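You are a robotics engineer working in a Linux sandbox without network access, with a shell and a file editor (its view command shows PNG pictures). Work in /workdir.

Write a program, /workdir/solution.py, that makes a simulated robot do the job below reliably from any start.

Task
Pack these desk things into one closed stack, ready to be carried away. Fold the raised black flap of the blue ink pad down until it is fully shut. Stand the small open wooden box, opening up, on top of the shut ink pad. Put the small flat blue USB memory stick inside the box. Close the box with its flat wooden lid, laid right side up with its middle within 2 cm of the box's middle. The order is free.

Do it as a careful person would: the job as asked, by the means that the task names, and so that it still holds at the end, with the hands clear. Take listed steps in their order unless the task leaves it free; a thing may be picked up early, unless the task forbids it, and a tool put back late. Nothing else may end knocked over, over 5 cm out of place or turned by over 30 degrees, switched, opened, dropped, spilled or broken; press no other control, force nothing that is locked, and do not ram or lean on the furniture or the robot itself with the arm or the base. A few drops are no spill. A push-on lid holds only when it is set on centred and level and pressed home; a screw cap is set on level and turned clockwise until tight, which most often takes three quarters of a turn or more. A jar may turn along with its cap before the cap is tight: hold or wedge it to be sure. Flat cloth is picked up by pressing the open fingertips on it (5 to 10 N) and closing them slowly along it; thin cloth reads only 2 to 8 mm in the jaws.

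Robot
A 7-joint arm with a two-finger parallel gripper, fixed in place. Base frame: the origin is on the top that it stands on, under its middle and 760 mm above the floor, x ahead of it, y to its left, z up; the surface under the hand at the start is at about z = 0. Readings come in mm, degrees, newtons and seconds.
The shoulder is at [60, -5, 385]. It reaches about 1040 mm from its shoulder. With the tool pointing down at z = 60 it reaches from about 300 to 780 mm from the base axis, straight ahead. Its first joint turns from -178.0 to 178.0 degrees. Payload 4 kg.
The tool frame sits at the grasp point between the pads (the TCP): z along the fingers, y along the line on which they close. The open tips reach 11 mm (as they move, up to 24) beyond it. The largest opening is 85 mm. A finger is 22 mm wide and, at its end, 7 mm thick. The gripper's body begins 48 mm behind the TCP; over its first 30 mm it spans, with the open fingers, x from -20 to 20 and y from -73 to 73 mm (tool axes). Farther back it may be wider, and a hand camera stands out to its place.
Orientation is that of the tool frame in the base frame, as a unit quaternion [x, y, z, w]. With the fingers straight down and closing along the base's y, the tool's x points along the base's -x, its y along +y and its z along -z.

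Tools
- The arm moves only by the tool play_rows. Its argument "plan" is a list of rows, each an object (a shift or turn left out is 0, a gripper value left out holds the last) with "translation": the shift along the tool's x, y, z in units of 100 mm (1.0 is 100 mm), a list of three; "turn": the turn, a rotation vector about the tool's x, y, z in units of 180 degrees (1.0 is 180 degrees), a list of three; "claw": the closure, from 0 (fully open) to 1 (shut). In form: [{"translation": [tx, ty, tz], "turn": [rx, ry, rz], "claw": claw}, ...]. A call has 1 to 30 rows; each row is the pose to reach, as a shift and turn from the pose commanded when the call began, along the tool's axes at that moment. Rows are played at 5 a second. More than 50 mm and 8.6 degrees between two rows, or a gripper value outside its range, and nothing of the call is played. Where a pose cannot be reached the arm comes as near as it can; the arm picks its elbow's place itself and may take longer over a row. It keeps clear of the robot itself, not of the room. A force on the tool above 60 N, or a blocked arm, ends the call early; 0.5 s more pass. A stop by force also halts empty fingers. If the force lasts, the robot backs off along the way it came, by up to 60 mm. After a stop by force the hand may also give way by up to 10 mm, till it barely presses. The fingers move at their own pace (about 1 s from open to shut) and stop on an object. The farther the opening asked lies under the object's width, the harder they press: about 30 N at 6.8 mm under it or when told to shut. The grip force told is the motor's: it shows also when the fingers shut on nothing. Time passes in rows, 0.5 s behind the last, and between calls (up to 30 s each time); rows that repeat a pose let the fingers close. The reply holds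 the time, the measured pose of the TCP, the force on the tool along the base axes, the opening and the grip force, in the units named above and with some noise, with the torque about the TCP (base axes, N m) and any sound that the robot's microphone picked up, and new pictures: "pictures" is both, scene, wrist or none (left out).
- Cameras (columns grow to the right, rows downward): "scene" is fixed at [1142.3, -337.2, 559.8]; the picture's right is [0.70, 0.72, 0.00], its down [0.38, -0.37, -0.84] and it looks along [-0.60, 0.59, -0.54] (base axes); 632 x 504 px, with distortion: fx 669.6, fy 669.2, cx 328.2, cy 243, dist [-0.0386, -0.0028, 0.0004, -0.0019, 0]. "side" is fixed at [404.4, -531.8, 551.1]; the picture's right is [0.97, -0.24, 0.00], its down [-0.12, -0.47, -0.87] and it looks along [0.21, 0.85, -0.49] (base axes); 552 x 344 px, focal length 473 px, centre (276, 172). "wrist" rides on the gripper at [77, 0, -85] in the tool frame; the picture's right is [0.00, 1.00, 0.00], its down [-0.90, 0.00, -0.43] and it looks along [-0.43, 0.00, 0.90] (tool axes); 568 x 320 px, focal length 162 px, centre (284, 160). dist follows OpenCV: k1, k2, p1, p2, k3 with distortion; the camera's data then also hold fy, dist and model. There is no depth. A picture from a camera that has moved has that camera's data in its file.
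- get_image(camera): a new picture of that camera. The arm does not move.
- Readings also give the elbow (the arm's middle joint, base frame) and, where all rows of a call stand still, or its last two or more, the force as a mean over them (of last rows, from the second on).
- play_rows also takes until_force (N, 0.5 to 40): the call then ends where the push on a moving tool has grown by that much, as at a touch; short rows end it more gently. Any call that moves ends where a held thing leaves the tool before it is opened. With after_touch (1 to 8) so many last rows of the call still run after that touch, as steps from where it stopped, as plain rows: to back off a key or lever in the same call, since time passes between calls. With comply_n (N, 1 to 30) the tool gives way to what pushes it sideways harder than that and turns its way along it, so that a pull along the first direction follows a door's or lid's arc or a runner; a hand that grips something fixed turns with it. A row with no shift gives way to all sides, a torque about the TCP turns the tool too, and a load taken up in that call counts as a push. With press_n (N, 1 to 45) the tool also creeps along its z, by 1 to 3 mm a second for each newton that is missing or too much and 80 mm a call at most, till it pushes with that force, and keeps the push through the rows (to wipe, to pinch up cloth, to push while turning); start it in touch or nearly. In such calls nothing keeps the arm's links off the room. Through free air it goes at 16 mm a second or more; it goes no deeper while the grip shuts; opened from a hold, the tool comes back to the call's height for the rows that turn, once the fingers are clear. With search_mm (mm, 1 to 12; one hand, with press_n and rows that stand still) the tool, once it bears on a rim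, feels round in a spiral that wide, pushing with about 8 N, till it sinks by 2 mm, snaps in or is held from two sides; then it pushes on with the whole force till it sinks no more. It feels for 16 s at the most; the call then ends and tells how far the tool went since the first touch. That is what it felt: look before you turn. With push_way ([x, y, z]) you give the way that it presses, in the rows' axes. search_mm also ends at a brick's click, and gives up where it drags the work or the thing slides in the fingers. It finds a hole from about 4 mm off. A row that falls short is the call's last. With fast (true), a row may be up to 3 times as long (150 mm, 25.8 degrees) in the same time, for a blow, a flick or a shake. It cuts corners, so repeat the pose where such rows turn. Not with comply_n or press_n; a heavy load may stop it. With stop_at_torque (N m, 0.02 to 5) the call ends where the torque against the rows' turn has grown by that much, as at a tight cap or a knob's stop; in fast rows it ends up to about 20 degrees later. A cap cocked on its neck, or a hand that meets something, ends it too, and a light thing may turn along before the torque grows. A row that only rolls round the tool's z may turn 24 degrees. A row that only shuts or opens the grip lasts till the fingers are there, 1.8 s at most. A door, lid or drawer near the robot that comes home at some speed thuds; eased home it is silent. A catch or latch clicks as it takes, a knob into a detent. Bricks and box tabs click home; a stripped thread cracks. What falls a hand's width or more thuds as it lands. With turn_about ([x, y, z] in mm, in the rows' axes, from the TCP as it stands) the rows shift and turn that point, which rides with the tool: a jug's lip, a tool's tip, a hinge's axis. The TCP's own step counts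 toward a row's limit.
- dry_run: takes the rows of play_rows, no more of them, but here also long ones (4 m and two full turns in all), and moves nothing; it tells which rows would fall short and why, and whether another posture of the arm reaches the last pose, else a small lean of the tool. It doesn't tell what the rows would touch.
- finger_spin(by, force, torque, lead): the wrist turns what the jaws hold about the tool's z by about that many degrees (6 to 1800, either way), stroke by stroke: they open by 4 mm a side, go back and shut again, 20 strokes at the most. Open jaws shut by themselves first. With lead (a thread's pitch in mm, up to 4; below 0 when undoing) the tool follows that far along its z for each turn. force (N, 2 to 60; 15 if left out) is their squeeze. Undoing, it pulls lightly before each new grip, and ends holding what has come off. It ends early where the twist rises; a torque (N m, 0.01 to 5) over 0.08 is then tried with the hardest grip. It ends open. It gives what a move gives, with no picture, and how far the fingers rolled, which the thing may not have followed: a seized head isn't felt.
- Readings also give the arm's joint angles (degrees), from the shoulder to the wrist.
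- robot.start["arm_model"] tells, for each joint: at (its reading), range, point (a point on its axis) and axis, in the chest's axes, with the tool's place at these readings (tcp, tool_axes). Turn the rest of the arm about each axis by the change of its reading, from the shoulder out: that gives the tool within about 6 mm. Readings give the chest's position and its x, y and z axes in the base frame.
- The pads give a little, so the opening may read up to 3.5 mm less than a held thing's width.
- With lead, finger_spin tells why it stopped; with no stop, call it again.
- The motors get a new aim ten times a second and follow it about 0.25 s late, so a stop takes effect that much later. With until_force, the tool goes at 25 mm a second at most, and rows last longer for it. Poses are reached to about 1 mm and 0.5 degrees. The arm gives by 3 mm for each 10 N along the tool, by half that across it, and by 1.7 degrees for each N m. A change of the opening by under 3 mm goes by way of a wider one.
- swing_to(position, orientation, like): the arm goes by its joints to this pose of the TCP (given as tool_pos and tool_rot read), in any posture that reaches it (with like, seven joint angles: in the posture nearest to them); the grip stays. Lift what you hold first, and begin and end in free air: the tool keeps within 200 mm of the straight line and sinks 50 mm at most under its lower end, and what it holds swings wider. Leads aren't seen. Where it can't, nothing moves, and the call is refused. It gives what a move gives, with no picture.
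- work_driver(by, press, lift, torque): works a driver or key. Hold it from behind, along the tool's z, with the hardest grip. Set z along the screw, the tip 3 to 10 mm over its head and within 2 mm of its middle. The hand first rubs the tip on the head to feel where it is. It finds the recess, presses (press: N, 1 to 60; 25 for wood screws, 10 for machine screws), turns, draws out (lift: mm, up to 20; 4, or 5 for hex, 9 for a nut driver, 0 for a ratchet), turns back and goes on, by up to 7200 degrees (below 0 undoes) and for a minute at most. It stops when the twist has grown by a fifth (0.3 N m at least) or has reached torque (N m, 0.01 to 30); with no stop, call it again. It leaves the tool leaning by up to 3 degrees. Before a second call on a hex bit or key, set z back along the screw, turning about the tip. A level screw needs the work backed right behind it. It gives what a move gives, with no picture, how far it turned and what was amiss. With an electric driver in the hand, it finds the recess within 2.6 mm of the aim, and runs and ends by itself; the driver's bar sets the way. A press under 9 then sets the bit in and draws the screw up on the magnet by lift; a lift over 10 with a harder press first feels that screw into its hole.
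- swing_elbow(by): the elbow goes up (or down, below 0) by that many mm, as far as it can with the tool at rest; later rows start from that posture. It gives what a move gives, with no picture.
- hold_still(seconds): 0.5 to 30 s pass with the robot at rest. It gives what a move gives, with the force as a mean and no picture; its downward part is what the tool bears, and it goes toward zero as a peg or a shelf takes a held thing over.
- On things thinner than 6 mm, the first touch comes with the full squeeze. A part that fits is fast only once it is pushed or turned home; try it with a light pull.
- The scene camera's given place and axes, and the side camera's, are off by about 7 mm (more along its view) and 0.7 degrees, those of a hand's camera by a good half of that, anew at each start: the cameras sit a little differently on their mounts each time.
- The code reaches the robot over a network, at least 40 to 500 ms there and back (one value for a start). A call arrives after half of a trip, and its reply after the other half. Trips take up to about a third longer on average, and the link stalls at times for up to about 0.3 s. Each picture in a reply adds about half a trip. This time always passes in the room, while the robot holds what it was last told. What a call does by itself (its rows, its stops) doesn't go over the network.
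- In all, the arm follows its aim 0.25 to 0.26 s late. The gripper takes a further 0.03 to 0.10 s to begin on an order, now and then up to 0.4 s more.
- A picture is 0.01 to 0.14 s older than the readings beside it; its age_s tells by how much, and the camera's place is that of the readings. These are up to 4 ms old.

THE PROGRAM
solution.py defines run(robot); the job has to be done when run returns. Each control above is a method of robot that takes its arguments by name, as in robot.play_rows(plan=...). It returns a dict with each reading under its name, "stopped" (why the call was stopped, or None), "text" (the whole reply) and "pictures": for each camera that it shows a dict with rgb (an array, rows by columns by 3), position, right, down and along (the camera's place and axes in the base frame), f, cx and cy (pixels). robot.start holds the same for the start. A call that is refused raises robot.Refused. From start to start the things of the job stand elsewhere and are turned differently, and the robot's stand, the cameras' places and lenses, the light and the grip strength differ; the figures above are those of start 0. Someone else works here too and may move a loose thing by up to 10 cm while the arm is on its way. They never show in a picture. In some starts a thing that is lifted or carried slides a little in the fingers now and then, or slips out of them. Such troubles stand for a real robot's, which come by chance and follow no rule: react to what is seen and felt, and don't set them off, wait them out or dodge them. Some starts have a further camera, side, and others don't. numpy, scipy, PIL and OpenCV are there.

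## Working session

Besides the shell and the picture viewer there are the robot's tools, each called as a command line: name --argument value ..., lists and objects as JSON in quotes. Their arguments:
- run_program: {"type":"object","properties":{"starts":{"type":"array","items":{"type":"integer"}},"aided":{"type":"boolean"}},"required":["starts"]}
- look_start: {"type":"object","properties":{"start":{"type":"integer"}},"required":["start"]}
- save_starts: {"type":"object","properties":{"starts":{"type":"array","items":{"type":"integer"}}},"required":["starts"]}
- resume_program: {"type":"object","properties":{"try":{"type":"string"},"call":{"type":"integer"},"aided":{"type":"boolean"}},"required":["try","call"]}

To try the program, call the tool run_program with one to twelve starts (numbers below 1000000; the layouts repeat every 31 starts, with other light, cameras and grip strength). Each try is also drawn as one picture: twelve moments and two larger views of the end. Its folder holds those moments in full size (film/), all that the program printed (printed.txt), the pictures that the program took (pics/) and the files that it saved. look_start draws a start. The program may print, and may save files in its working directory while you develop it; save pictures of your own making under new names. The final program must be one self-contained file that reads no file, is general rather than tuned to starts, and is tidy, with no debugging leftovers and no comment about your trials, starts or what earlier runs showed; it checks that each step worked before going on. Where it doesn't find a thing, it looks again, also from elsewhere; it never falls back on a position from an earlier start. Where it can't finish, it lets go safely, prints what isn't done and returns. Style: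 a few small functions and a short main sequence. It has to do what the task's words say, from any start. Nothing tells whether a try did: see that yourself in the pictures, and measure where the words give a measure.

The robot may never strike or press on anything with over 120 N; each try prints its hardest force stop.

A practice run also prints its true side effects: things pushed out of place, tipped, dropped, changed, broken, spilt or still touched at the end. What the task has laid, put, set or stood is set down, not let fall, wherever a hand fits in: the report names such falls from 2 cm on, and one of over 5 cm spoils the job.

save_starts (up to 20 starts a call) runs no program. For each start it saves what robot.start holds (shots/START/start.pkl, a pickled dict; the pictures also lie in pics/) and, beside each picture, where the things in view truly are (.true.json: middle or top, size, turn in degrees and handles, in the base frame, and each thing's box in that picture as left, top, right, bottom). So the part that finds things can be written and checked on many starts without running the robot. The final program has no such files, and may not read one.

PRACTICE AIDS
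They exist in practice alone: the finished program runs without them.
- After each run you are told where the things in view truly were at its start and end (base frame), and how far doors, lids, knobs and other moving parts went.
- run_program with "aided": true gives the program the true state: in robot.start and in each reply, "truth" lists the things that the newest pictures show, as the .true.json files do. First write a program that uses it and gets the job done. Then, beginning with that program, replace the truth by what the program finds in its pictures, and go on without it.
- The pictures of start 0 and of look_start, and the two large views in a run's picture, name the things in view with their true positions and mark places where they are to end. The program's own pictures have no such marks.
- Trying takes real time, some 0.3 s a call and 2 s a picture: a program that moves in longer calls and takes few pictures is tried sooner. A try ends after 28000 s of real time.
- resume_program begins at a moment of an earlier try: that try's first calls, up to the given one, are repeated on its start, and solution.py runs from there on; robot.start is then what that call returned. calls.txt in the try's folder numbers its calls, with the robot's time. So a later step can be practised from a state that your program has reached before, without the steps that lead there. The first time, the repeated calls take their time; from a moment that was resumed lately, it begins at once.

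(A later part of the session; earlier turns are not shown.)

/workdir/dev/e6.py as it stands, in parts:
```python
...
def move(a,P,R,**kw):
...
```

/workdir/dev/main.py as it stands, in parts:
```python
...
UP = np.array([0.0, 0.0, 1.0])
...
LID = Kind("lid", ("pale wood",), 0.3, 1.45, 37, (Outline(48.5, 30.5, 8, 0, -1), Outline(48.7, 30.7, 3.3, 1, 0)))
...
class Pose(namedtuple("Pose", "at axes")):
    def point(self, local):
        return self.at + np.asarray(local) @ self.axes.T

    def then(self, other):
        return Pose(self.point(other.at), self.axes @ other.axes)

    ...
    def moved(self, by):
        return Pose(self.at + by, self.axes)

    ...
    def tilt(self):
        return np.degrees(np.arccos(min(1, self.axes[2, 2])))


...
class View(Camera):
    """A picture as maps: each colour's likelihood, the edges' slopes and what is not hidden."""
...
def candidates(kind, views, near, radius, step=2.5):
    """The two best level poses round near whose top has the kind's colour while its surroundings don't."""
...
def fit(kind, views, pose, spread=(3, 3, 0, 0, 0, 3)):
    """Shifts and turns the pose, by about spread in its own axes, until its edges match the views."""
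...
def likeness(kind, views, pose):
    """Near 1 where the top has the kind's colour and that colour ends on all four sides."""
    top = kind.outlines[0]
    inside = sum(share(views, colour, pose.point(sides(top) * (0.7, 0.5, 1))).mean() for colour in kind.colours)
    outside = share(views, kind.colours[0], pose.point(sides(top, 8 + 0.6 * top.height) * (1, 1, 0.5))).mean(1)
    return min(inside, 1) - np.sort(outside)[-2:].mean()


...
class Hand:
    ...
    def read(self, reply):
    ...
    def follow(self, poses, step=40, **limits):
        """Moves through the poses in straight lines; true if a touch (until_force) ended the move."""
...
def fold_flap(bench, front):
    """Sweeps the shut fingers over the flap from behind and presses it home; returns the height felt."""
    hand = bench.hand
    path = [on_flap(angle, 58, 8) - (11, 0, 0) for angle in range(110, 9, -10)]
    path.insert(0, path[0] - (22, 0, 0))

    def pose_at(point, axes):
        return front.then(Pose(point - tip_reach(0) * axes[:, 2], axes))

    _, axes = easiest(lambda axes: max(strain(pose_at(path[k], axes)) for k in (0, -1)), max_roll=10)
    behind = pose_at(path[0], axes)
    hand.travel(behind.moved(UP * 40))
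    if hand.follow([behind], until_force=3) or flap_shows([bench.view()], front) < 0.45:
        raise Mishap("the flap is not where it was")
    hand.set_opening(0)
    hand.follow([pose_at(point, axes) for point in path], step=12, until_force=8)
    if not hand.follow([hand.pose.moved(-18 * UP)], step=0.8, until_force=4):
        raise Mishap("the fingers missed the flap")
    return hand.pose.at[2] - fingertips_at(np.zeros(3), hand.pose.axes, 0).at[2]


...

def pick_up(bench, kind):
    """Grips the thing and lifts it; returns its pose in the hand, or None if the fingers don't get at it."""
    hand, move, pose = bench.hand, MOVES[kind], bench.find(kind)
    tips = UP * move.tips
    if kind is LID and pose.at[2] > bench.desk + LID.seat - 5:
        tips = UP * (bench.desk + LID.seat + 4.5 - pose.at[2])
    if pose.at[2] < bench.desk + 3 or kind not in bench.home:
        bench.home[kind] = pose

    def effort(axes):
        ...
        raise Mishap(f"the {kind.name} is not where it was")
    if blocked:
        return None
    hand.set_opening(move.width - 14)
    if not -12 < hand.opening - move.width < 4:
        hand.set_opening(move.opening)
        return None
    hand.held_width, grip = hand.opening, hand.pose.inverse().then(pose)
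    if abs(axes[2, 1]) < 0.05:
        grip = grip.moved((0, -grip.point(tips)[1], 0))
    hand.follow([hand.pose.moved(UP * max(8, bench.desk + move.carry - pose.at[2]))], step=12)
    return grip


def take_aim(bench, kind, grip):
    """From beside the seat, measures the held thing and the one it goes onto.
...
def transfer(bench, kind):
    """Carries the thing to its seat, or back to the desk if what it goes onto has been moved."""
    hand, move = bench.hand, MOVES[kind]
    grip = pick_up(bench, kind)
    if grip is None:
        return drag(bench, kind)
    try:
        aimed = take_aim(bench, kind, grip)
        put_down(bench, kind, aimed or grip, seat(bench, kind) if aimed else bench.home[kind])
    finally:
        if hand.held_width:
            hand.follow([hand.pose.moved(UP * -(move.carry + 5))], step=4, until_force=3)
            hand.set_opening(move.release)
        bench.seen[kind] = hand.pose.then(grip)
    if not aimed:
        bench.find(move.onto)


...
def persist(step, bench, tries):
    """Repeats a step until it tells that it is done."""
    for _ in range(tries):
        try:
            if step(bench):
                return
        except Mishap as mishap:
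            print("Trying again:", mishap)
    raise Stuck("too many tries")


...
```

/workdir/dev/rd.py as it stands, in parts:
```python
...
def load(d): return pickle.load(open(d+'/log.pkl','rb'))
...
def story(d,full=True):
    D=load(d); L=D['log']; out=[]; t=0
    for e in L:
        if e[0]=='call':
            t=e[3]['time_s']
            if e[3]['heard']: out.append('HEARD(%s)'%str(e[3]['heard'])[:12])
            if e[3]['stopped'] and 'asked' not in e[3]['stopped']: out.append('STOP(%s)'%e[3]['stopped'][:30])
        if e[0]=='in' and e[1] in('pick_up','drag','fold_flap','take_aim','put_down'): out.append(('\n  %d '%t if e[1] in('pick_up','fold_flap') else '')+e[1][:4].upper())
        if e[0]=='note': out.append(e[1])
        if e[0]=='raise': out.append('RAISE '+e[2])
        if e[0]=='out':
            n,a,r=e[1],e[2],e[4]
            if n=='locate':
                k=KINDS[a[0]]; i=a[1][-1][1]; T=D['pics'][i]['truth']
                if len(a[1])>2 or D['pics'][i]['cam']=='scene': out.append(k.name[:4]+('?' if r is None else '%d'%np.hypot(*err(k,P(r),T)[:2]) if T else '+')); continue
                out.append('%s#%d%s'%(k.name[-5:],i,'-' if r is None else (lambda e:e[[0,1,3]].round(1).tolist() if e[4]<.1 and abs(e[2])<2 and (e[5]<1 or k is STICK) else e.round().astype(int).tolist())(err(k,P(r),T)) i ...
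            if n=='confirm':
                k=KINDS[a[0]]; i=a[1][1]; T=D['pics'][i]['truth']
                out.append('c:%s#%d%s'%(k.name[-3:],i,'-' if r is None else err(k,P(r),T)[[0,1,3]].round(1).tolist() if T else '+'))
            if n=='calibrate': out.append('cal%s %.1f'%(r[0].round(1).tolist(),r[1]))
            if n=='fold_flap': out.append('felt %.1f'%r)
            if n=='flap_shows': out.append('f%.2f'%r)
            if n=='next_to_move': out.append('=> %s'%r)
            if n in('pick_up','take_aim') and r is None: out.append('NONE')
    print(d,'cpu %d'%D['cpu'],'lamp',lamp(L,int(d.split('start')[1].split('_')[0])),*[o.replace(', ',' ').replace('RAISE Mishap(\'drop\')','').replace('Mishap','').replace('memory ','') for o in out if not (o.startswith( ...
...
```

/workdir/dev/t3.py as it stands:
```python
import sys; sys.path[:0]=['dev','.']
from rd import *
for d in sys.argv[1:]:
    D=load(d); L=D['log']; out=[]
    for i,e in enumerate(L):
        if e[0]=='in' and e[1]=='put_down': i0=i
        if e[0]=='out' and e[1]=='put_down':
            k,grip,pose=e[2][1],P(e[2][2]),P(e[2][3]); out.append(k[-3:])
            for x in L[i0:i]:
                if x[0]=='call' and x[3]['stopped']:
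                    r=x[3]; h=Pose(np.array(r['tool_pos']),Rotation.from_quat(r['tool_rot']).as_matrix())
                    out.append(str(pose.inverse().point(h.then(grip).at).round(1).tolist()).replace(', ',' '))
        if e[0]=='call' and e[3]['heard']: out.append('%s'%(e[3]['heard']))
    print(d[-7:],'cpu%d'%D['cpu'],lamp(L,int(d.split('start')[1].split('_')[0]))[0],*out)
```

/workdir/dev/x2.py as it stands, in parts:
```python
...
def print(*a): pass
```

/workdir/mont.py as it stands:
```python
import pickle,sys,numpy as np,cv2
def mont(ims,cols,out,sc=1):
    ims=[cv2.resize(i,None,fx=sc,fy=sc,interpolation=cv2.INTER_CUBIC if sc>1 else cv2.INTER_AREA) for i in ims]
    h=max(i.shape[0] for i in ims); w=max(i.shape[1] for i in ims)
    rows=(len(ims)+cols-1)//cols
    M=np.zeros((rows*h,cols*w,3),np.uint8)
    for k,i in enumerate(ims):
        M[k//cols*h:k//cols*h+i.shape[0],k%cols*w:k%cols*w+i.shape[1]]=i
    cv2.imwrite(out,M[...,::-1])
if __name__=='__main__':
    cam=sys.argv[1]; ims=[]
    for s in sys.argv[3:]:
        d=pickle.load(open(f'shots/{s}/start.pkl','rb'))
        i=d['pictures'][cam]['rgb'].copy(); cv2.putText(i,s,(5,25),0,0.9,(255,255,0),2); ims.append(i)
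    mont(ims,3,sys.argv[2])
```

```bash
cd /workdir && python dev/rd.py runs/019_start3 runs/019_start7 | cut -c1-330; python dev/t3.py runs/019_start9 | cut -c1-600
```

```text
runs/019_start3 cpu 158 lamp (107, 'hand', 154.6) open14 box15 memo15 lid15 cal[-1.1 1.0 0.3 0.2 0.2 -0.1] -0.3 open0 box1 memo0 lid2 k pad#6[-0.0 -0.6 0.3] f0.89 f0.03 
  72 FOLD f0.90 HEARD(thud) felt 15.6 k pad#9- cal[-1.1 1.0 0.2 0.2 0.2 -0.2] 0.1 k pad#11[-0.1 -0.2 0.5] box#13- => box 
  133 PICK box#15[0.1 1.2 -0.1] c:box#16[0.2 1.2 0.1] TAKE c:pad#17[0.6 0.5 0.0] DROP d box [-11.0 -18.0 28.0] tilt 0 #18 box#20[0.3 -1.1 0.2] => box 
  194 PICK box#22[0.3 -0.5 0.2] c:box#23[0.4 -1.4 -0.2] TAKE c:pad#24[0.4 0.8 0.4] DROP d box [-15.0 -63.0 24.0] tilt 8 #25 box#27[1 -1 1 0 8 8] => box 
  241 PICK box#29[1 -1 0 0 7 8] c:box#30[0.5 -0.2 0.2] TAKE c:pad#31[0.1 0.5 0.2] PUT_ box#33[0.9 0.3 -0.0] stick#33- => stick 
  289 PICK stick#35[0.4 1.0 0.1] c:ick#36- RAISE ('the stick is not where it was') box#38[1.0 0.3 -0.1] stick#38- => stick 
  321 PICK stick#40[0.5 1.2 -0.5] stick#42[0.2 1.1 -0.8] c:ick#43[1.7 0.6 -0.4] TAKE c:box#44[0.8 0.0 -0.1] DROP stick [-3.0 -2.0 30.0] tilt 90 #45 box#47[1.1 0.2 -0.2] stick#47[0 -4 5 13 90 90] => stick 
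  377 PICK stick#49[0 -4 5 13 90 90] NONE DRAG box#51[0.8 -0.7 -0.3] => box 
  418 PICK box#53[0.9 -0.3 -0.2] c:box#54[0.8 -1.6 -0.3] TAKE c:pad#55[0.3 1.0 0.5] PUT_ box#57[0.9 0.3 0.2] stick#57[0.9 0.8 -0.7] => lid 
  465 PICK lid#59[-1.4 -0.8 0.3] c:lid#60[-0.4 -0.6 0.5] TAKE c:box#61[0.9 0.2 0.2] DROP n lid [-34.0 -64.0 10.0] tilt 14 #62 lid#64[-1 1 -2 1 17 14] => lid 
  520 PICK lid#66[-1 1 -1 0 15 14] c:lid#67[-0.5 1.3 -0.3] NONE DRAG lid#69[-1.1 0.2 0.2] box#69[0.5 0.2 -0.2] stick#69[1.0 0.8 0.3] => lid 
  587 PICK lid#71[-0.7 1.1 0.3] c:lid#72[0.1 0.9 0.3] TAKE c:box#73[0.8 0.2 0.1] DROP n lid [-11.0 -22.0 44.0] tilt 0 #74 lid#76[-1 1 -3 -1 0 0] => lid 
  634 PICK lid#78[-1 1 -3 -1 0 0] c:lid#79[-1.5 1.0 -0.9] TAKE c:box#80[0.6 0.1 -0.1] DROP n lid [-33.0 -66.0 13.0] tilt 20 #81 lid#83[-3 0 -5 1 21 20] box#83[0.5 0.2 -0.3] stick#83[0.8 0.7 -0.5] => lid 
  678 PICK lid#85[-1 0 -1 0 19 20] c:lid#86[-0.5 0.3 0.2] NONE DRAG lid#88[-1.0 0.3 0.5] box#88[0.9 0.4 0.4] stick#88[0.1 1.0 -0.7] => lid 
  746 PICK lid#90[-1.1 0.9 0.5] c:lid#91[-0.1 0.5 0.8] NONE DRAG lid#93[-1.4 0.6 -0.5] box#93[1.1 0.5 0.5] stick#93[0.1 1.1 -0.6] => lid 
  817 PICK lid#95[-0.9 0.6 0.1] c:lid#96[-0.1 1.1 -0.3] TAKE c:box#97[0.8 0.5 0.7] DROP n lid [-26.0 -53.0 21.0] tilt 42 #98 => lid 
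  864 PICK lid#102[0 0 3 4 0 42] c:lid#103- RAISE ('the lid is not where it was') => lid 
  897 PICK lid5 lid#113[0 2 3 2 0 41] c:lid#114- RAISE ('the lid is not where it was') => lid 
  988 PICK lid#118[0 0 3 4 0 41] c:lid#119- RAISE ('the lid is not where it was') => lid 
  1021 PICK lid#123[0 1 3 4 0 41] c:lid#124- RAISE ('the lid is not where it was') lid#126[0 -2 3 7 0 41] => lid 
  1052 PICK lid#128[0 1 3 3 0 41] c:lid#129- RAISE ('the lid is not where it was') lid#131[1 -4 3 3 0 41] => lid 
  1086 PICK lid#133[0 2 1 0 37 41] NONE DRAG lid#135[-0.7 0.2 0.4] box#135[1.0 -0.3 -0.4] => box 
  1142 PICK box#137[0.8 -0.2 -0.4] c:box#138[0.6 0.2 -0.2] TAKE c:pad#139[0.2 0.4 0.4] PUT_ lid#141[-0.4 0.0 0.4] box#141[0.4 -0.6 -0.3] stick#141[0.8 0.8 -2.5] => lid 
  1192 PICK lid#143[-0.7 0.5 0.8] c:lid#144[-0.3 0.1 1.1] NONE DRAG lid#146[-1.4 -0.2 -0.8] box#146[0.4 -0.4 -0.2] stick#146[0.8 0.5 -2.1] => lid 
  1260 PICK lid#148[-1.6 0.1 -0.5] c:lid#149[-0.7 0.3 -0.2] TAKE c:box#150[0.2 -0.3 -0.4] PUT_ lid#152[-0.5 -0.1 0.4] => None
runs/019_start7 cpu 122 lamp (65, 'module', 130.5) open11 box12 memo10 lid10 cal[0.2 -1.2 -0.0 -0.5 0.1 -0.2] 1.7 open2 box0 memo1 lid0 k pad#6[1.3 0.3 -0.1] f0.03 f0.96 
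  59 FOLD f0.89 HEARD(thud) felt 15.5 k pad#9- cal[0.3 -1.6 0.4 -0.5 0.1 -0.2] -0.0 k pad#11[1.4 -0.4 0.4] box#13- => box 
  116 PICK box#15[0.8 -0.2 -0.1] c:box#16[0.5 -0.0 0.1] TAKE c:pad#17[1.4 -0.0 0.3] DROP d box [-13.0 25.0 28.0] tilt 0 #18 box#20[0.2 0.0 -0.5] => box 
  158 PICK box#22[0.4 0.0 -0.3] c:box#23[0.3 0.3 -0.9] TAKE c:pad#24[1.2 0.3 0.4] DROP d box [-15.0 28.0 28.0] tilt 0 #25 box#27[0.6 -0.1 0.4] => box 
  200 PICK box#29[0.5 -0.0 0.1] c:box#30[0.4 0.1 -0.0] TAKE c:pad#31[1.4 0.1 0.6] PUT_ box#33[1.1 -0.2 -0.2] stick#33[6 -1 9 2 90 90] => stick 
  243 PICK stick#35[0.3 -0.7 0.2] c:ick#36[1.1 -0.7 0.7] TAKE c:box#37[1.1 0.1 -0.1] DROP stick [1.0 -107.0 5.0] tilt 90 #38 box#40[0.9 -0.2 -0.3] stick#40- => stick 
  293 PICK stick#42[2.1 0.5 0.8] stick#44[2.1 0.5 1.4] c:ick#45[2.3 0.6 -0.0] TAKE c:box#46[1.1 -0.1 0.2] DROP stick [10.0 -114.0 5.0] tilt 90 #47 box#49[1.1 -0.2 -0.3] stick#49- => stick 
  345 PICK stick#51[1.4 -0.1 -0.8] stick#53[1.2 -0.2 0.2] c:ick#54[2.1 -0.1 0.0] TAKE c:box#55[1.3 0.1 -0.2] DROP stick [-13.0 -89.0 5.0] tilt 90 #56 box#58[1.4 -0.2 -0.4] stick#58[1.0 -0.5 -1.5] => stick 
  396 PICK stick#60[0.8 -0.3 -1.5] c:ick#61[1.8 -0.3 0.3] TAKE c:box#62[1.1 -0.1 -0.0] PUT_ box#64[0.6 0.0 0.0] stick#64[2.0 -0.0 -1.7] => lid 
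  440 PICK lid#66[0.3 -0.6 0.5] c:lid#67[1.1 -0.0 0.1] TAKE c:box#68[0.4 0.4 -0.1] DROP n lid [-35.0 -67.0 4.0] tilt 0 #69 lid#71[0.1 -0.8 0.7] box#71[0.9 0.0 -0.3] stick#71[1.8 -0.7 -1.0] => lid 
  483 PICK lid#73[0.3 -0.7 0.7] c:lid#74[0.1 -0.5 0.8] NONE DRAG lid#76[-0.0 -1.0 -0.8] box#76[1.4 0.3 -0.1] stick#76[2.2 -0.5 -0.6] => lid 
  534 PICK lid#78[0.6 -0.8 -0.3] c:lid#79[0.3 -0.5 -0.0] TAKE c:box#80[1.2 0.7 -0.0] DROP n lid [-32.0 -74.0 10.0] tilt 14 #81 lid#83[1 0 1 0 16 14] => lid 
  578 PICK lid#85[1 0 1 0 16 14] c:lid#86[1.2 0.1 -0.7] NONE DRAG lid#88[0.1 -1.0 -0.1] box#88[0.6 -0.5 0.5] => box 
  629 PICK box#90[0.2 -0.7 0.3] c:box#91[0.5 -0.5 0.3] TAKE c:pad#92[1.6 0.8 0.0] PUT_ lid#94[0.1 -0.9 0.1] box#94[0.7 0.4 -0.4] stick#94[1.3 -0.0 -0.6] => lid 
  674 PICK lid#96[0.4 -0.7 -0.0] c:lid#97[1.1 -0.4 -0.0] TAKE c:box#98[0.4 1.0 -0.3] DROP n lid [-13.0 -21.0 44.0] tilt 0 #99 lid#101[1 -1 -3 0 0 0] => lid 
  716 PICK lid#103[1 0 -3 -1 0 0] c:lid#104[-0.8 -0.1 -0.0] TAKE c:box#105[0.7 0.9 -0.2] DROP n lid [-26.0 -55.0 21.0] tilt 41 #106 lid#108[1 1 1 1 41 41] => lid 
  756 PICK lid#110[1 -7 3 1 0 41] c:lid#111- RAISE ('the lid is not where it was') lid#113[1 1 0 1 41 41] => lid 
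  784 PICK lid#115[1 1 0 1 41 41] NONE DRAG lid#117[-0.2 -1.0 -0.1] box#117[1.5 0.2 -0.1] stick#117[1.1 -0.0 0.0] => lid 
  827 PICK lid#119[0.2 -0.7 -0.1] c:lid#120[0.8 -0.4 0.2] TAKE c:box#121[0.4 0.0 0.6] PUT_ lid#123[0.6 -0.7 0.3] => None
_start9 cpu104 100 thud box [0.0 0.7 -0.0] box [-1.1 0.4 -0.1] lid [2.7 -0.2 0.2]
```

```bash
cd /workdir && ls -lt dev | head -20; du -sh runs; df -h . | tail -1
```

```text
total 536
-rw-r--r-- 1 agent agent  36133 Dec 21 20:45 main.py
-rw-r--r-- 1 agent agent  35915 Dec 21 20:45 main_v2.py
-rw-r--r-- 1 agent agent   1150 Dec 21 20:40 t12.py
-rw-r--r-- 1 agent agent    900 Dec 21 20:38 t11.py
-rw-r--r-- 1 agent agent  37941 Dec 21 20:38 hyp3.pkl
-rw-r--r-- 1 agent agent    972 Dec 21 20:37 hyp3.py
-rw-r--r-- 1 agent agent   1179 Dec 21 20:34 hyp2.py
-rw-r--r-- 1 agent agent 208899 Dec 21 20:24 hyp1.pkl
-rw-r--r-- 1 agent agent   1233 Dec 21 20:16 hyp.py
-rw-r--r-- 1 agent agent   1353 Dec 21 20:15 t10.py
-rw-r--r-- 1 agent agent   1482 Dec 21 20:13 t9.py
-rw-r--r-- 1 agent agent    536 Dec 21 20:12 t8.py
-rw-r--r-- 1 agent agent    459 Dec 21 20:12 t7.py
-rw-r--r-- 1 agent agent    774 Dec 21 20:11 t3.py
-rw-r--r-- 1 agent agent    570 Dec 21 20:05 t2.py
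-rw-r--r-- 1 agent agent   4137 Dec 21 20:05 rd.py
-rw-r--r-- 1 agent agent   2055 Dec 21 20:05 hook.py
-rw-r--r-- 1 agent agent    872 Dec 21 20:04 t6.py
-rw-r--r-- 1 agent agent    710 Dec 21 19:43 t5.py
2.9G	runs
/dev/vda        252G  4.4G   77G   6% /
```

```bash
cd /workdir && cat dev/t11.py; echo ------; cat dev/t12.py; echo -----; cat dev/ev5.py
time python dev/ev5.py 0 40 | tail -20 | cut -c1-200
```

```text
import sys; sys.path[:0]=['dev','.']
from rd import *
EDGE=STICK._replace(outlines=(Outline(22.3,4.7,18.5,0,1),Outline(22.5,5,1,1,1)))
for d,lo,hi in (('runs/016_start9',34,72),('runs/016_start3',34,60),('runs/017_start57',0,40),('runs/015_start7',38,50)):
  D=load(d)
  for e in D['log']:
    if e[0]=='out' and e[1]=='locate' and e[2][0]==STICK.name and len(e[2][1])==2 and lo<=e[2][1][-1][1]<=hi:
        V=[View(D['pics'][v[1]]['pic'],v[2]) for v in e[2][1]]; i=e[2][1][-1][1]; T=D['pics'][i]['truth']; o=[]
        for k in STICK,EDGE:
            g=sorted((g for a in e[2][2] for g in candidates(k,V,np.array(a[0]),a[1])),key=lambda g:-g[0])
            f,q=max((fit(k,V,p) for _,p in g[:2]),key=lambda f:f[0]); o.append('%.2f e%.2f l%.2f %s'%(g[0][0],f,likeness(k,V,q),err(STICK,q,T)[:4].round().astype(int).tolist()))
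        print(d[-6:],i,T['blue memory stick']['centre'][2],' | '.join(o))
------
import sys; sys.path[:0]=['dev','.']
from rd import *
for d,i,n,v,ok,H in pickle.load(open('dev/hyp1.pkl','rb')):
    k=KINDS[n]; f=H[:,3]/np.where(H[:,2],1.2,1); acc=(f>k.edges)&(H[:,4]>k.likeness)
    good=(np.hypot(H[:,5],H[:,6])<6)&(abs(H[:,7])<6)&(abs(H[:,8])<10)
    j=np.argmax(np.where(acc,f,-1)) if acc.any() else None
    if k is STICK and d.endswith('016_start9'): continue
    if j is None and good.any(): print('miss',d[5:],i,n,v,H[good][0,3:].round(1).tolist())
    if j is not None and not good[j]: print('wrong',d[5:],i,n,v,H[j,2:].round(1).tolist(),good.any())
o=[]
for d in sorted(glob.glob('runs/01[3-9]_start*')):
    if not os.path.exists(d+'/log.pkl'): continue
    D=load(d)
    for e in D['log']:
        if e[0]=='out' and e[1]=='confirm' and e[2][0]=='box' and e[4]: c=e
        if e[0]=='out' and e[1]=='take_aim' and e[2][1]!='box' and e[4]:
            v=View(D['pics'][c[2][1][1]]['pic'],c[2][1][2]); pts=P(c[4]).point(grid(UP*14,40,2)*(1,.6,1))
            o.append((e[2][1][-3:],int((share([v],'blue',pts)>.6).sum()*2*1.2)))
print(sorted(x[1] for x in o if x[0]=='lid')); print(sorted(x[1] for x in o if x[0]!='lid'))
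-----
import sys; sys.path[:0]=['dev','.']
import pickle,glob,json,time
from main import *
np.set_printoptions(precision=2,suppress=True,linewidth=200)
N={OPEN_PAD:'ink pad',BOX:'wooden card box',STICK:'blue memory stick',LID:'wooden lid'}
for s in range(int(sys.argv[1]),int(sys.argv[2])):
    d=pickle.load(open(f'shots/{s}/start.pkl','rb')); t=time.time()
    T={t['name']:t for t in json.load(open(glob.glob(f'shots/{s}/pics/*scene*.true.json')[0]))['things']}
    v=View(d['pictures']['scene']); o=[]; P=[]
    for k,n in N.items():
        p=locate(k,[v],[(np.array(d['tool_pos'])*(1,1,0),500)])
        o.append('  --    ' if p is None else '%4d %.2f'%(apart(p.at,np.array(T[n]['centre'])),likeness(k,[v],p)))
        if p is not None: P.append(p.at)
    print(s,*o,'| %d'%apart(np.mean(P,0),np.mean([T[n]['centre'] for n in N.values()],0)),'%.1fs'%(time.time()-t),sep=' |')
20 |  82 0.90 |  74 0.87 |  64 0.89 |  77 0.82 || 73 |4.2s
21 |  21 0.90 |  26 0.78 |  24 0.89 |   3 0.86 || 18 |3.7s
22 |  46 0.90 |  55 0.85 |  48 0.87 |  37 0.64 || 46 |3.8s
23 |  31 0.90 |  24 0.76 |  28 0.89 |  31 0.83 || 28 |3.6s
24 |  10 0.90 |   8 0.84 |   9 0.87 |   8 0.49 || 9 |3.6s
25 |   6 0.90 |   3 0.93 |   3 0.88 |   2 0.64 || 2 |4.8s
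26 |  33 0.53 |  39 0.90 |  37 0.85 |  31 0.74 || 35 |4.6s
27 |  14 0.90 |  16 0.90 |  12 0.89 |  16 0.84 || 14 |4.2s
28 |   5 0.90 |   2 0.92 |   7 0.90 |   6 0.89 || 4 |4.0s
29 |   4 0.61 |   1 0.86 |   4 0.87 |   1 0.89 || 2 |4.2s
30 |  15 0.90 |  24 0.79 |  28 0.90 |  14 0.47 || 19 |3.4s
31 |   9 0.90 |   6 0.92 |   1 0.89 |   9 0.85 || 6 |3.7s
32 |  43 0.90 |  50 0.92 |  40 0.86 |  26 0.76 || 39 |3.3s
33 |  24 0.70 |  29 0.84 |  30 0.85 |  23 0.81 || 27 |3.8s
34 |  13 0.90 |  13 0.90 |  10 0.88 |  13 0.83 || 12 |3.4s
35 |   4 0.90 |   1 0.91 |   3 0.90 |   5 0.79 || 2 |3.5s
36 |   3 0.90 |   4 0.83 |   3 0.85 |   2 0.78 || 2 |4.0s
37 |  26 0.76 |  21 0.88 |  21 0.90 |  25 0.73 || 23 |4.2s
38 |  20 0.90 |  14 0.71 |  19 0.89 |  26 0.61 || 19 |4.5s
39 |   2 0.90 |  --     |   2 0.90 |   2 0.86 || 53 |3.7s
real	2m37.841s
user	2m32.129s
sys	0m5.849s
```

```bash
cd /workdir && (python dev/ev5.py 0 20 > dev/ev5.out &) ; cat > dev/t13.py <<'EOF'
import sys; sys.path[:0]=['dev','.']
from rd import *
for d in sorted(glob.glob('runs/01[5-9]_start*')):
    if not os.path.exists(d+'/log.pkl'): continue
    D=load(d)
    for e in D['log']:
        if e[0]=='out' and e[1]=='locate' and e[2][0]=='lid' and len(e[2][1])==2:
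            i=e[2][1][-1][1]; T=D['pics'][i]['truth']
            if not T or not 25<T['wooden lid']['tilt']<55: continue
            V=[View(D['pics'][v[1]]['pic'],v[2]) for v in e[2][1]]
            g=sorted((g for a in e[2][2] for g in candidates(LID,V,np.array(a[0]),a[1])),key=lambda g:-g[0])
            o=['%s #%d t%d lvl %.2f'%(d[5:],i,T['wooden lid']['tilt'],max(fit(LID,V,p)[0] for _,p in g[:3]))]
            for sp in ((4,4,6,12,12,4),(4,4,6,20,12,4),(4,5,6,25,10,4)):
                f,q=fit(LID,V,g[0][1],sp); o.append('%.2f l%.2f t%d'%(f/1.2,likeness(LID,V,q),q.tilt()))
            print(' | '.join(o),flush=True)
EOF
python dev/t13.py; sleep 5; cat dev/ev5.out
```

```text
015_start7 #83 t48 lvl 1.26 | 2.06 l0.70 t47 | 2.20 l0.73 t48 | 2.20 l0.71 t49
015_start7 #85 t48 lvl 1.12 | 1.78 l0.82 t46 | 2.11 l0.85 t46 | 1.72 l0.74 t45
016_start3 #82 t49 lvl 0.62 | 1.19 l0.12 t49 | 1.13 l-0.13 t51 | 1.21 l0.07 t48
016_start3 #87 t49 lvl 0.91 | 1.06 l0.23 t42 | 1.05 l0.26 t40 | 1.01 l0.20 t55
019_start12 #125 t41 lvl 1.41 | 2.09 l0.22 t41 | 2.11 l-0.01 t44 | 2.11 l-0.01 t44
019_start12 #127 t41 lvl 0.98 | 0.56 l-0.01 t15 | 0.59 l-0.01 t15 | 0.74 l0.10 t38
019_start3 #100 t42 lvl 1.43 | 1.04 l0.07 t48 | 0.96 l0.24 t42 | 1.12 l0.09 t68
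019_start3 #102 t42 lvl 1.57 | 0.95 l0.18 t39 | 1.11 l-0.10 t60 | 1.11 l-0.05 t63
019_start3 #105 t41 lvl 1.44 | 1.08 l0.52 t33 | 1.08 l0.53 t32 | 1.93 l0.55 t36
019_start3 #107 t41 lvl 1.21 | 1.02 l0.17 t44 | 1.01 l0.17 t44 | 0.97 l0.27 t40
019_start3 #113 t41 lvl 1.54 | 0.99 l0.18 t45 | 1.00 l0.19 t45 | 1.25 l0.39 t56
019_start3 #116 t41 lvl 1.23 | 1.05 l0.50 t30 | 1.05 l0.50 t30 | 1.05 l0.50 t31
019_start3 #118 t41 lvl 1.53 | 0.98 l0.25 t30 | 1.07 l0.01 t60 | 1.08 l-0.24 t61
019_start3 #121 t41 lvl 1.23 | 1.04 l0.52 t32 | 1.06 l0.49 t31 | 1.06 l0.49 t31
019_start3 #123 t41 lvl 1.50 | 1.07 l0.11 t15 | 1.07 l0.11 t15 | 1.07 l0.11 t15
019_start3 #126 t41 lvl 1.45 | 1.03 l0.51 t31 | 2.04 l0.55 t39 | 2.04 l0.55 t39
019_start3 #128 t41 lvl 1.48 | 1.30 l-0.04 t16 | 1.00 l-0.15 t59 | 0.96 l-0.10 t60
019_start3 #131 t41 lvl 1.48 | 1.04 l0.38 t33 | 1.03 l0.38 t34 | 1.03 l0.39 t33
019_start3 #133 t41 lvl 1.37 | 1.97 l0.43 t36 | 1.97 l0.43 t36 | 1.86 l0.26 t44
019_start7 #108 t41 lvl 1.41 | 2.34 l0.71 t40 | 1.78 l0.27 t29 | 2.34 l0.70 t40
019_start7 #110 t41 lvl 1.49 | 1.70 l0.08 t33 | 2.29 l0.45 t40 | 2.29 l0.44 t40
019_start7 #113 t41 lvl 1.50 | 2.31 l0.69 t40 | 1.79 l0.27 t29 | 2.31 l0.70 t40
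019_start7 #115 t41 lvl 1.47 | 2.36 l0.71 t40 | 2.36 l0.73 t40 | 2.36 l0.73 t40
```

```bash
cd /workdir && cat dev/ev5.out; cat dev/t4.py; python - <<'EOF'
import sys; sys.path[:0]=['dev','.']
from rd import *
for d in sorted(glob.glob('runs/018_start*')):
    L=load(d)['log']
    i0=[i for i,e in enumerate(L) if e[0]=='in' and e[1]=='fold_flap'][0]
    i1=[i for i,e in enumerate(L) if e[0]=='out' and e[1]=='fold_flap'][0]
    print(d)
    for e in [e for e in L[i0:i1] if e[0]=='call'][-3:]:
        r=e[3]; print('  ',e[1],e[2],r['time_s'],r['tool_pos'],r['wrist_force'],r['heard'],(r['stopped'] or '')[:60])
EOF
```

```text
0 |  15 0.90 |  13 0.90 |   9 0.87 |  11 0.85 || 12 |5.0s
1 |  24 0.90 |  32 0.94 |  30 0.88 |  23 0.71 || 27 |4.9s
2 |   4 0.80 |   7 0.89 |   6 0.86 |   4 0.85 || 5 |6.5s
3 |  14 0.90 |  15 0.91 |  16 0.88 |  15 0.84 || 15 |6.4s
4 |   4 0.90 |   5 0.85 |   9 0.90 |   5 0.87 || 6 |5.6s
5 |   2 0.90 |   4 0.86 |   4 0.90 |   0 0.88 || 2 |6.1s
6 |  39 0.90 |  52 0.75 |  55 0.90 |  34 0.67 || 45 |7.2s
7 |  10 0.90 |  12 0.81 |  11 0.90 |  10 0.66 || 11 |9.1s
8 |   4 0.90 |   7 0.85 |   5 0.84 |   5 0.73 || 5 |6.1s
9 |  --     |  15 0.94 |  --     |  --     || 81 |6.7s
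10 |  17 0.62 |  --     |  14 0.88 |  19 0.83 || 76 |6.5s
11 |  --     |   0 0.91 |   6 0.81 |   3 0.80 || 43 |7.1s
12 |  21 0.90 |  23 0.74 |  --     |  --     || 86 |5.2s
13 |  15 0.90 |  15 0.90 |  15 0.86 |   8 0.78 || 13 |5.2s
14 |   9 0.90 |  11 0.93 |   9 0.88 |   9 0.78 || 9 |4.8s
15 |  13 0.90 |  14 0.85 |  16 0.90 |  13 0.85 || 14 |5.0s
16 |  23 0.90 |  21 0.91 |  23 0.90 |  27 0.86 || 23 |4.9s
17 |  11 0.90 |  15 0.61 |  20 0.90 |  15 0.61 || 15 |4.9s
18 |  25 0.90 |  32 0.91 |  31 0.88 |  16 0.66 || 26 |4.9s
19 |  14 0.90 |  12 0.91 |  17 0.89 |  12 0.67 || 14 |5.0s
import sys; sys.path[:0]=['dev','.']
from rd import *
D=load(sys.argv[1]); a,b=float(sys.argv[2]),float(sys.argv[3])
for e in D['log']:
    if e[0]=='call' and a<=e[3]['time_s']<=b: r=e[3]; print(e[1][:5],e[2] if e[1]!='swing_to' else '',r['time_s'],r['tool_pos'],r['opening'],(r['stopped'] or '')[:40],r['wrist_force'],r['heard'] or '')
runs/018_start104
   play_rows {} 57.3 [501.3, 176.8, 82.6] [-0.4, -0.7, 0.5] None 
   play_rows {'until_force': 8} 63.0 [431.6, 256.1, 50.7] [-0.5, 0.2, -0.5] None 
   play_rows {'until_force': 4} 67.2 [431.7, 257.2, 39.9] [-0.2, -0.4, 0.5] thud stopped in row 18: the force on the tool changed by as much 
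runs/018_start111
   play_rows {} 63.3 [491.7, 303.8, 44.9] [0.0, 0.0, -0.5] None 
   play_rows {'until_force': 8} 69.1 [583.2, 358.8, 8.3] [-0.7, 1.5, -0.5] None 
   play_rows {'until_force': 4} 72.6 [583.2, 359.8, 0.6] [1.3, 0.5, 0.2] None stopped in row 15: the force on the tool changed by as much 
runs/018_start115
   play_rows {} 58.3 [541.2, 251.8, 45.0] [-0.3, 0.0, -0.1] None 
   play_rows {'until_force': 8} 64.0 [640.6, 285.7, 10.5] [-0.4, 0.6, 0.7] None 
   play_rows {'until_force': 4} 68.2 [641.0, 286.1, 0.9] [-0.1, 0.1, 0.1] thud stopped in row 18: the force on the tool changed by as much 
runs/018_start116
   play_rows {} 58.5 [645.6, 174.6, 42.8] [0.7, 0.4, -0.4] None 
   play_rows {'until_force': 8} 64.3 [653.1, 278.3, 8.9] [0.9, 0.3, -0.5] None 
   play_rows {'until_force': 4} 68.4 [653.1, 278.0, 0.7] [-0.2, 0.3, 1.3] thud stopped in row 17: the force on the tool changed by as much 
runs/018_start97
   play_rows {} 57.7 [458.9, 120.9, 84.1] [0.5, -0.6, 0.1] None 
   play_rows {'until_force': 8} 63.5 [565.2, 128.1, 49.9] [0.1, 0.0, 0.2] None 
   play_rows {'until_force': 4} 67.5 [565.1, 128.5, 40.5] [0.0, 0.0, 0.2] thud stopped in row 17: the force on the tool changed by as much 
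runs/018_start98
   play_rows {} 68.3 [537.7, 87.8, 81.2] [-0.4, -0.1, -0.1] None 
   play_rows {'until_force': 8} 74.1 [432.5, 82.0, 51.6] [-0.3, 0.4, -0.2] None 
   play_rows {'until_force': 4} 78.1 [432.9, 82.5, 40.8] [0.1, -0.6, 0.2] thud stopped in row 17: the force on the tool changed by as much 
```

```bash
cd /workdir && python - <<'EOF'
p='dev/main.py'
s=open(p).read()
def rep(old,new):
    global s
    assert s.count(old)==1,old
    s=s.replace(old,new)
rep('''    """Grips the thing and lifts it; returns its pose in the hand, or None if the fingers don't get at it."""''',
    '''    """Grips the thing; returns its pose in the hand, or None if the fingers don't get at it."""''')
rep("def pick_up(bench, kind):","def take_hold(bench, kind):")
rep("grip = pick_up(bench, kind)","grip = take_hold(bench, kind)")
rep('''    if abs(axes[2, 1]) < 0.05:
        grip = grip.moved((0, -grip.point(tips)[1], 0))
    hand.follow([hand.pose.moved(UP * max(8, bench.desk + move.carry - pose.at[2]))], step=12)
    return grip
''','''    upright = abs(axes[2, 1]) < 0.05
    return grip.moved((0, -grip.point(tips)[1], 0)) if upright else grip
''')
rep('''    try:
        aimed = take_aim(bench, kind, grip)
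''','''    try:
        lift = max(8, bench.desk + move.carry - hand.pose.then(grip).at[2])
        hand.follow([hand.pose.moved(UP * lift)], step=12)
        aimed = take_aim(bench, kind, grip)
''')
rep("        except Mishap as mishap:\n","        except (Mishap, bench.robot.Refused) as mishap:\n")
rep("step=0.8, until_force=4","step=0.35, until_force=4")
open(p,'w').write(s)
for f in ('dev/hook.py','dev/rd.py'):
    t=open(f).read()
    if f.endswith('hook.py'): t=t.replace('pick_up','take_hold')
    else: t=t.replace("'pick_up'","'pick_up','take_hold'")
    open(f,'w').write(t)
EOF
cat dev/main.py dev/hook.py > solution.py; python -m pyflakes dev/main.py 2>/dev/null; awk 'length>120' dev/main.py | wc -l
```

```text
0
```

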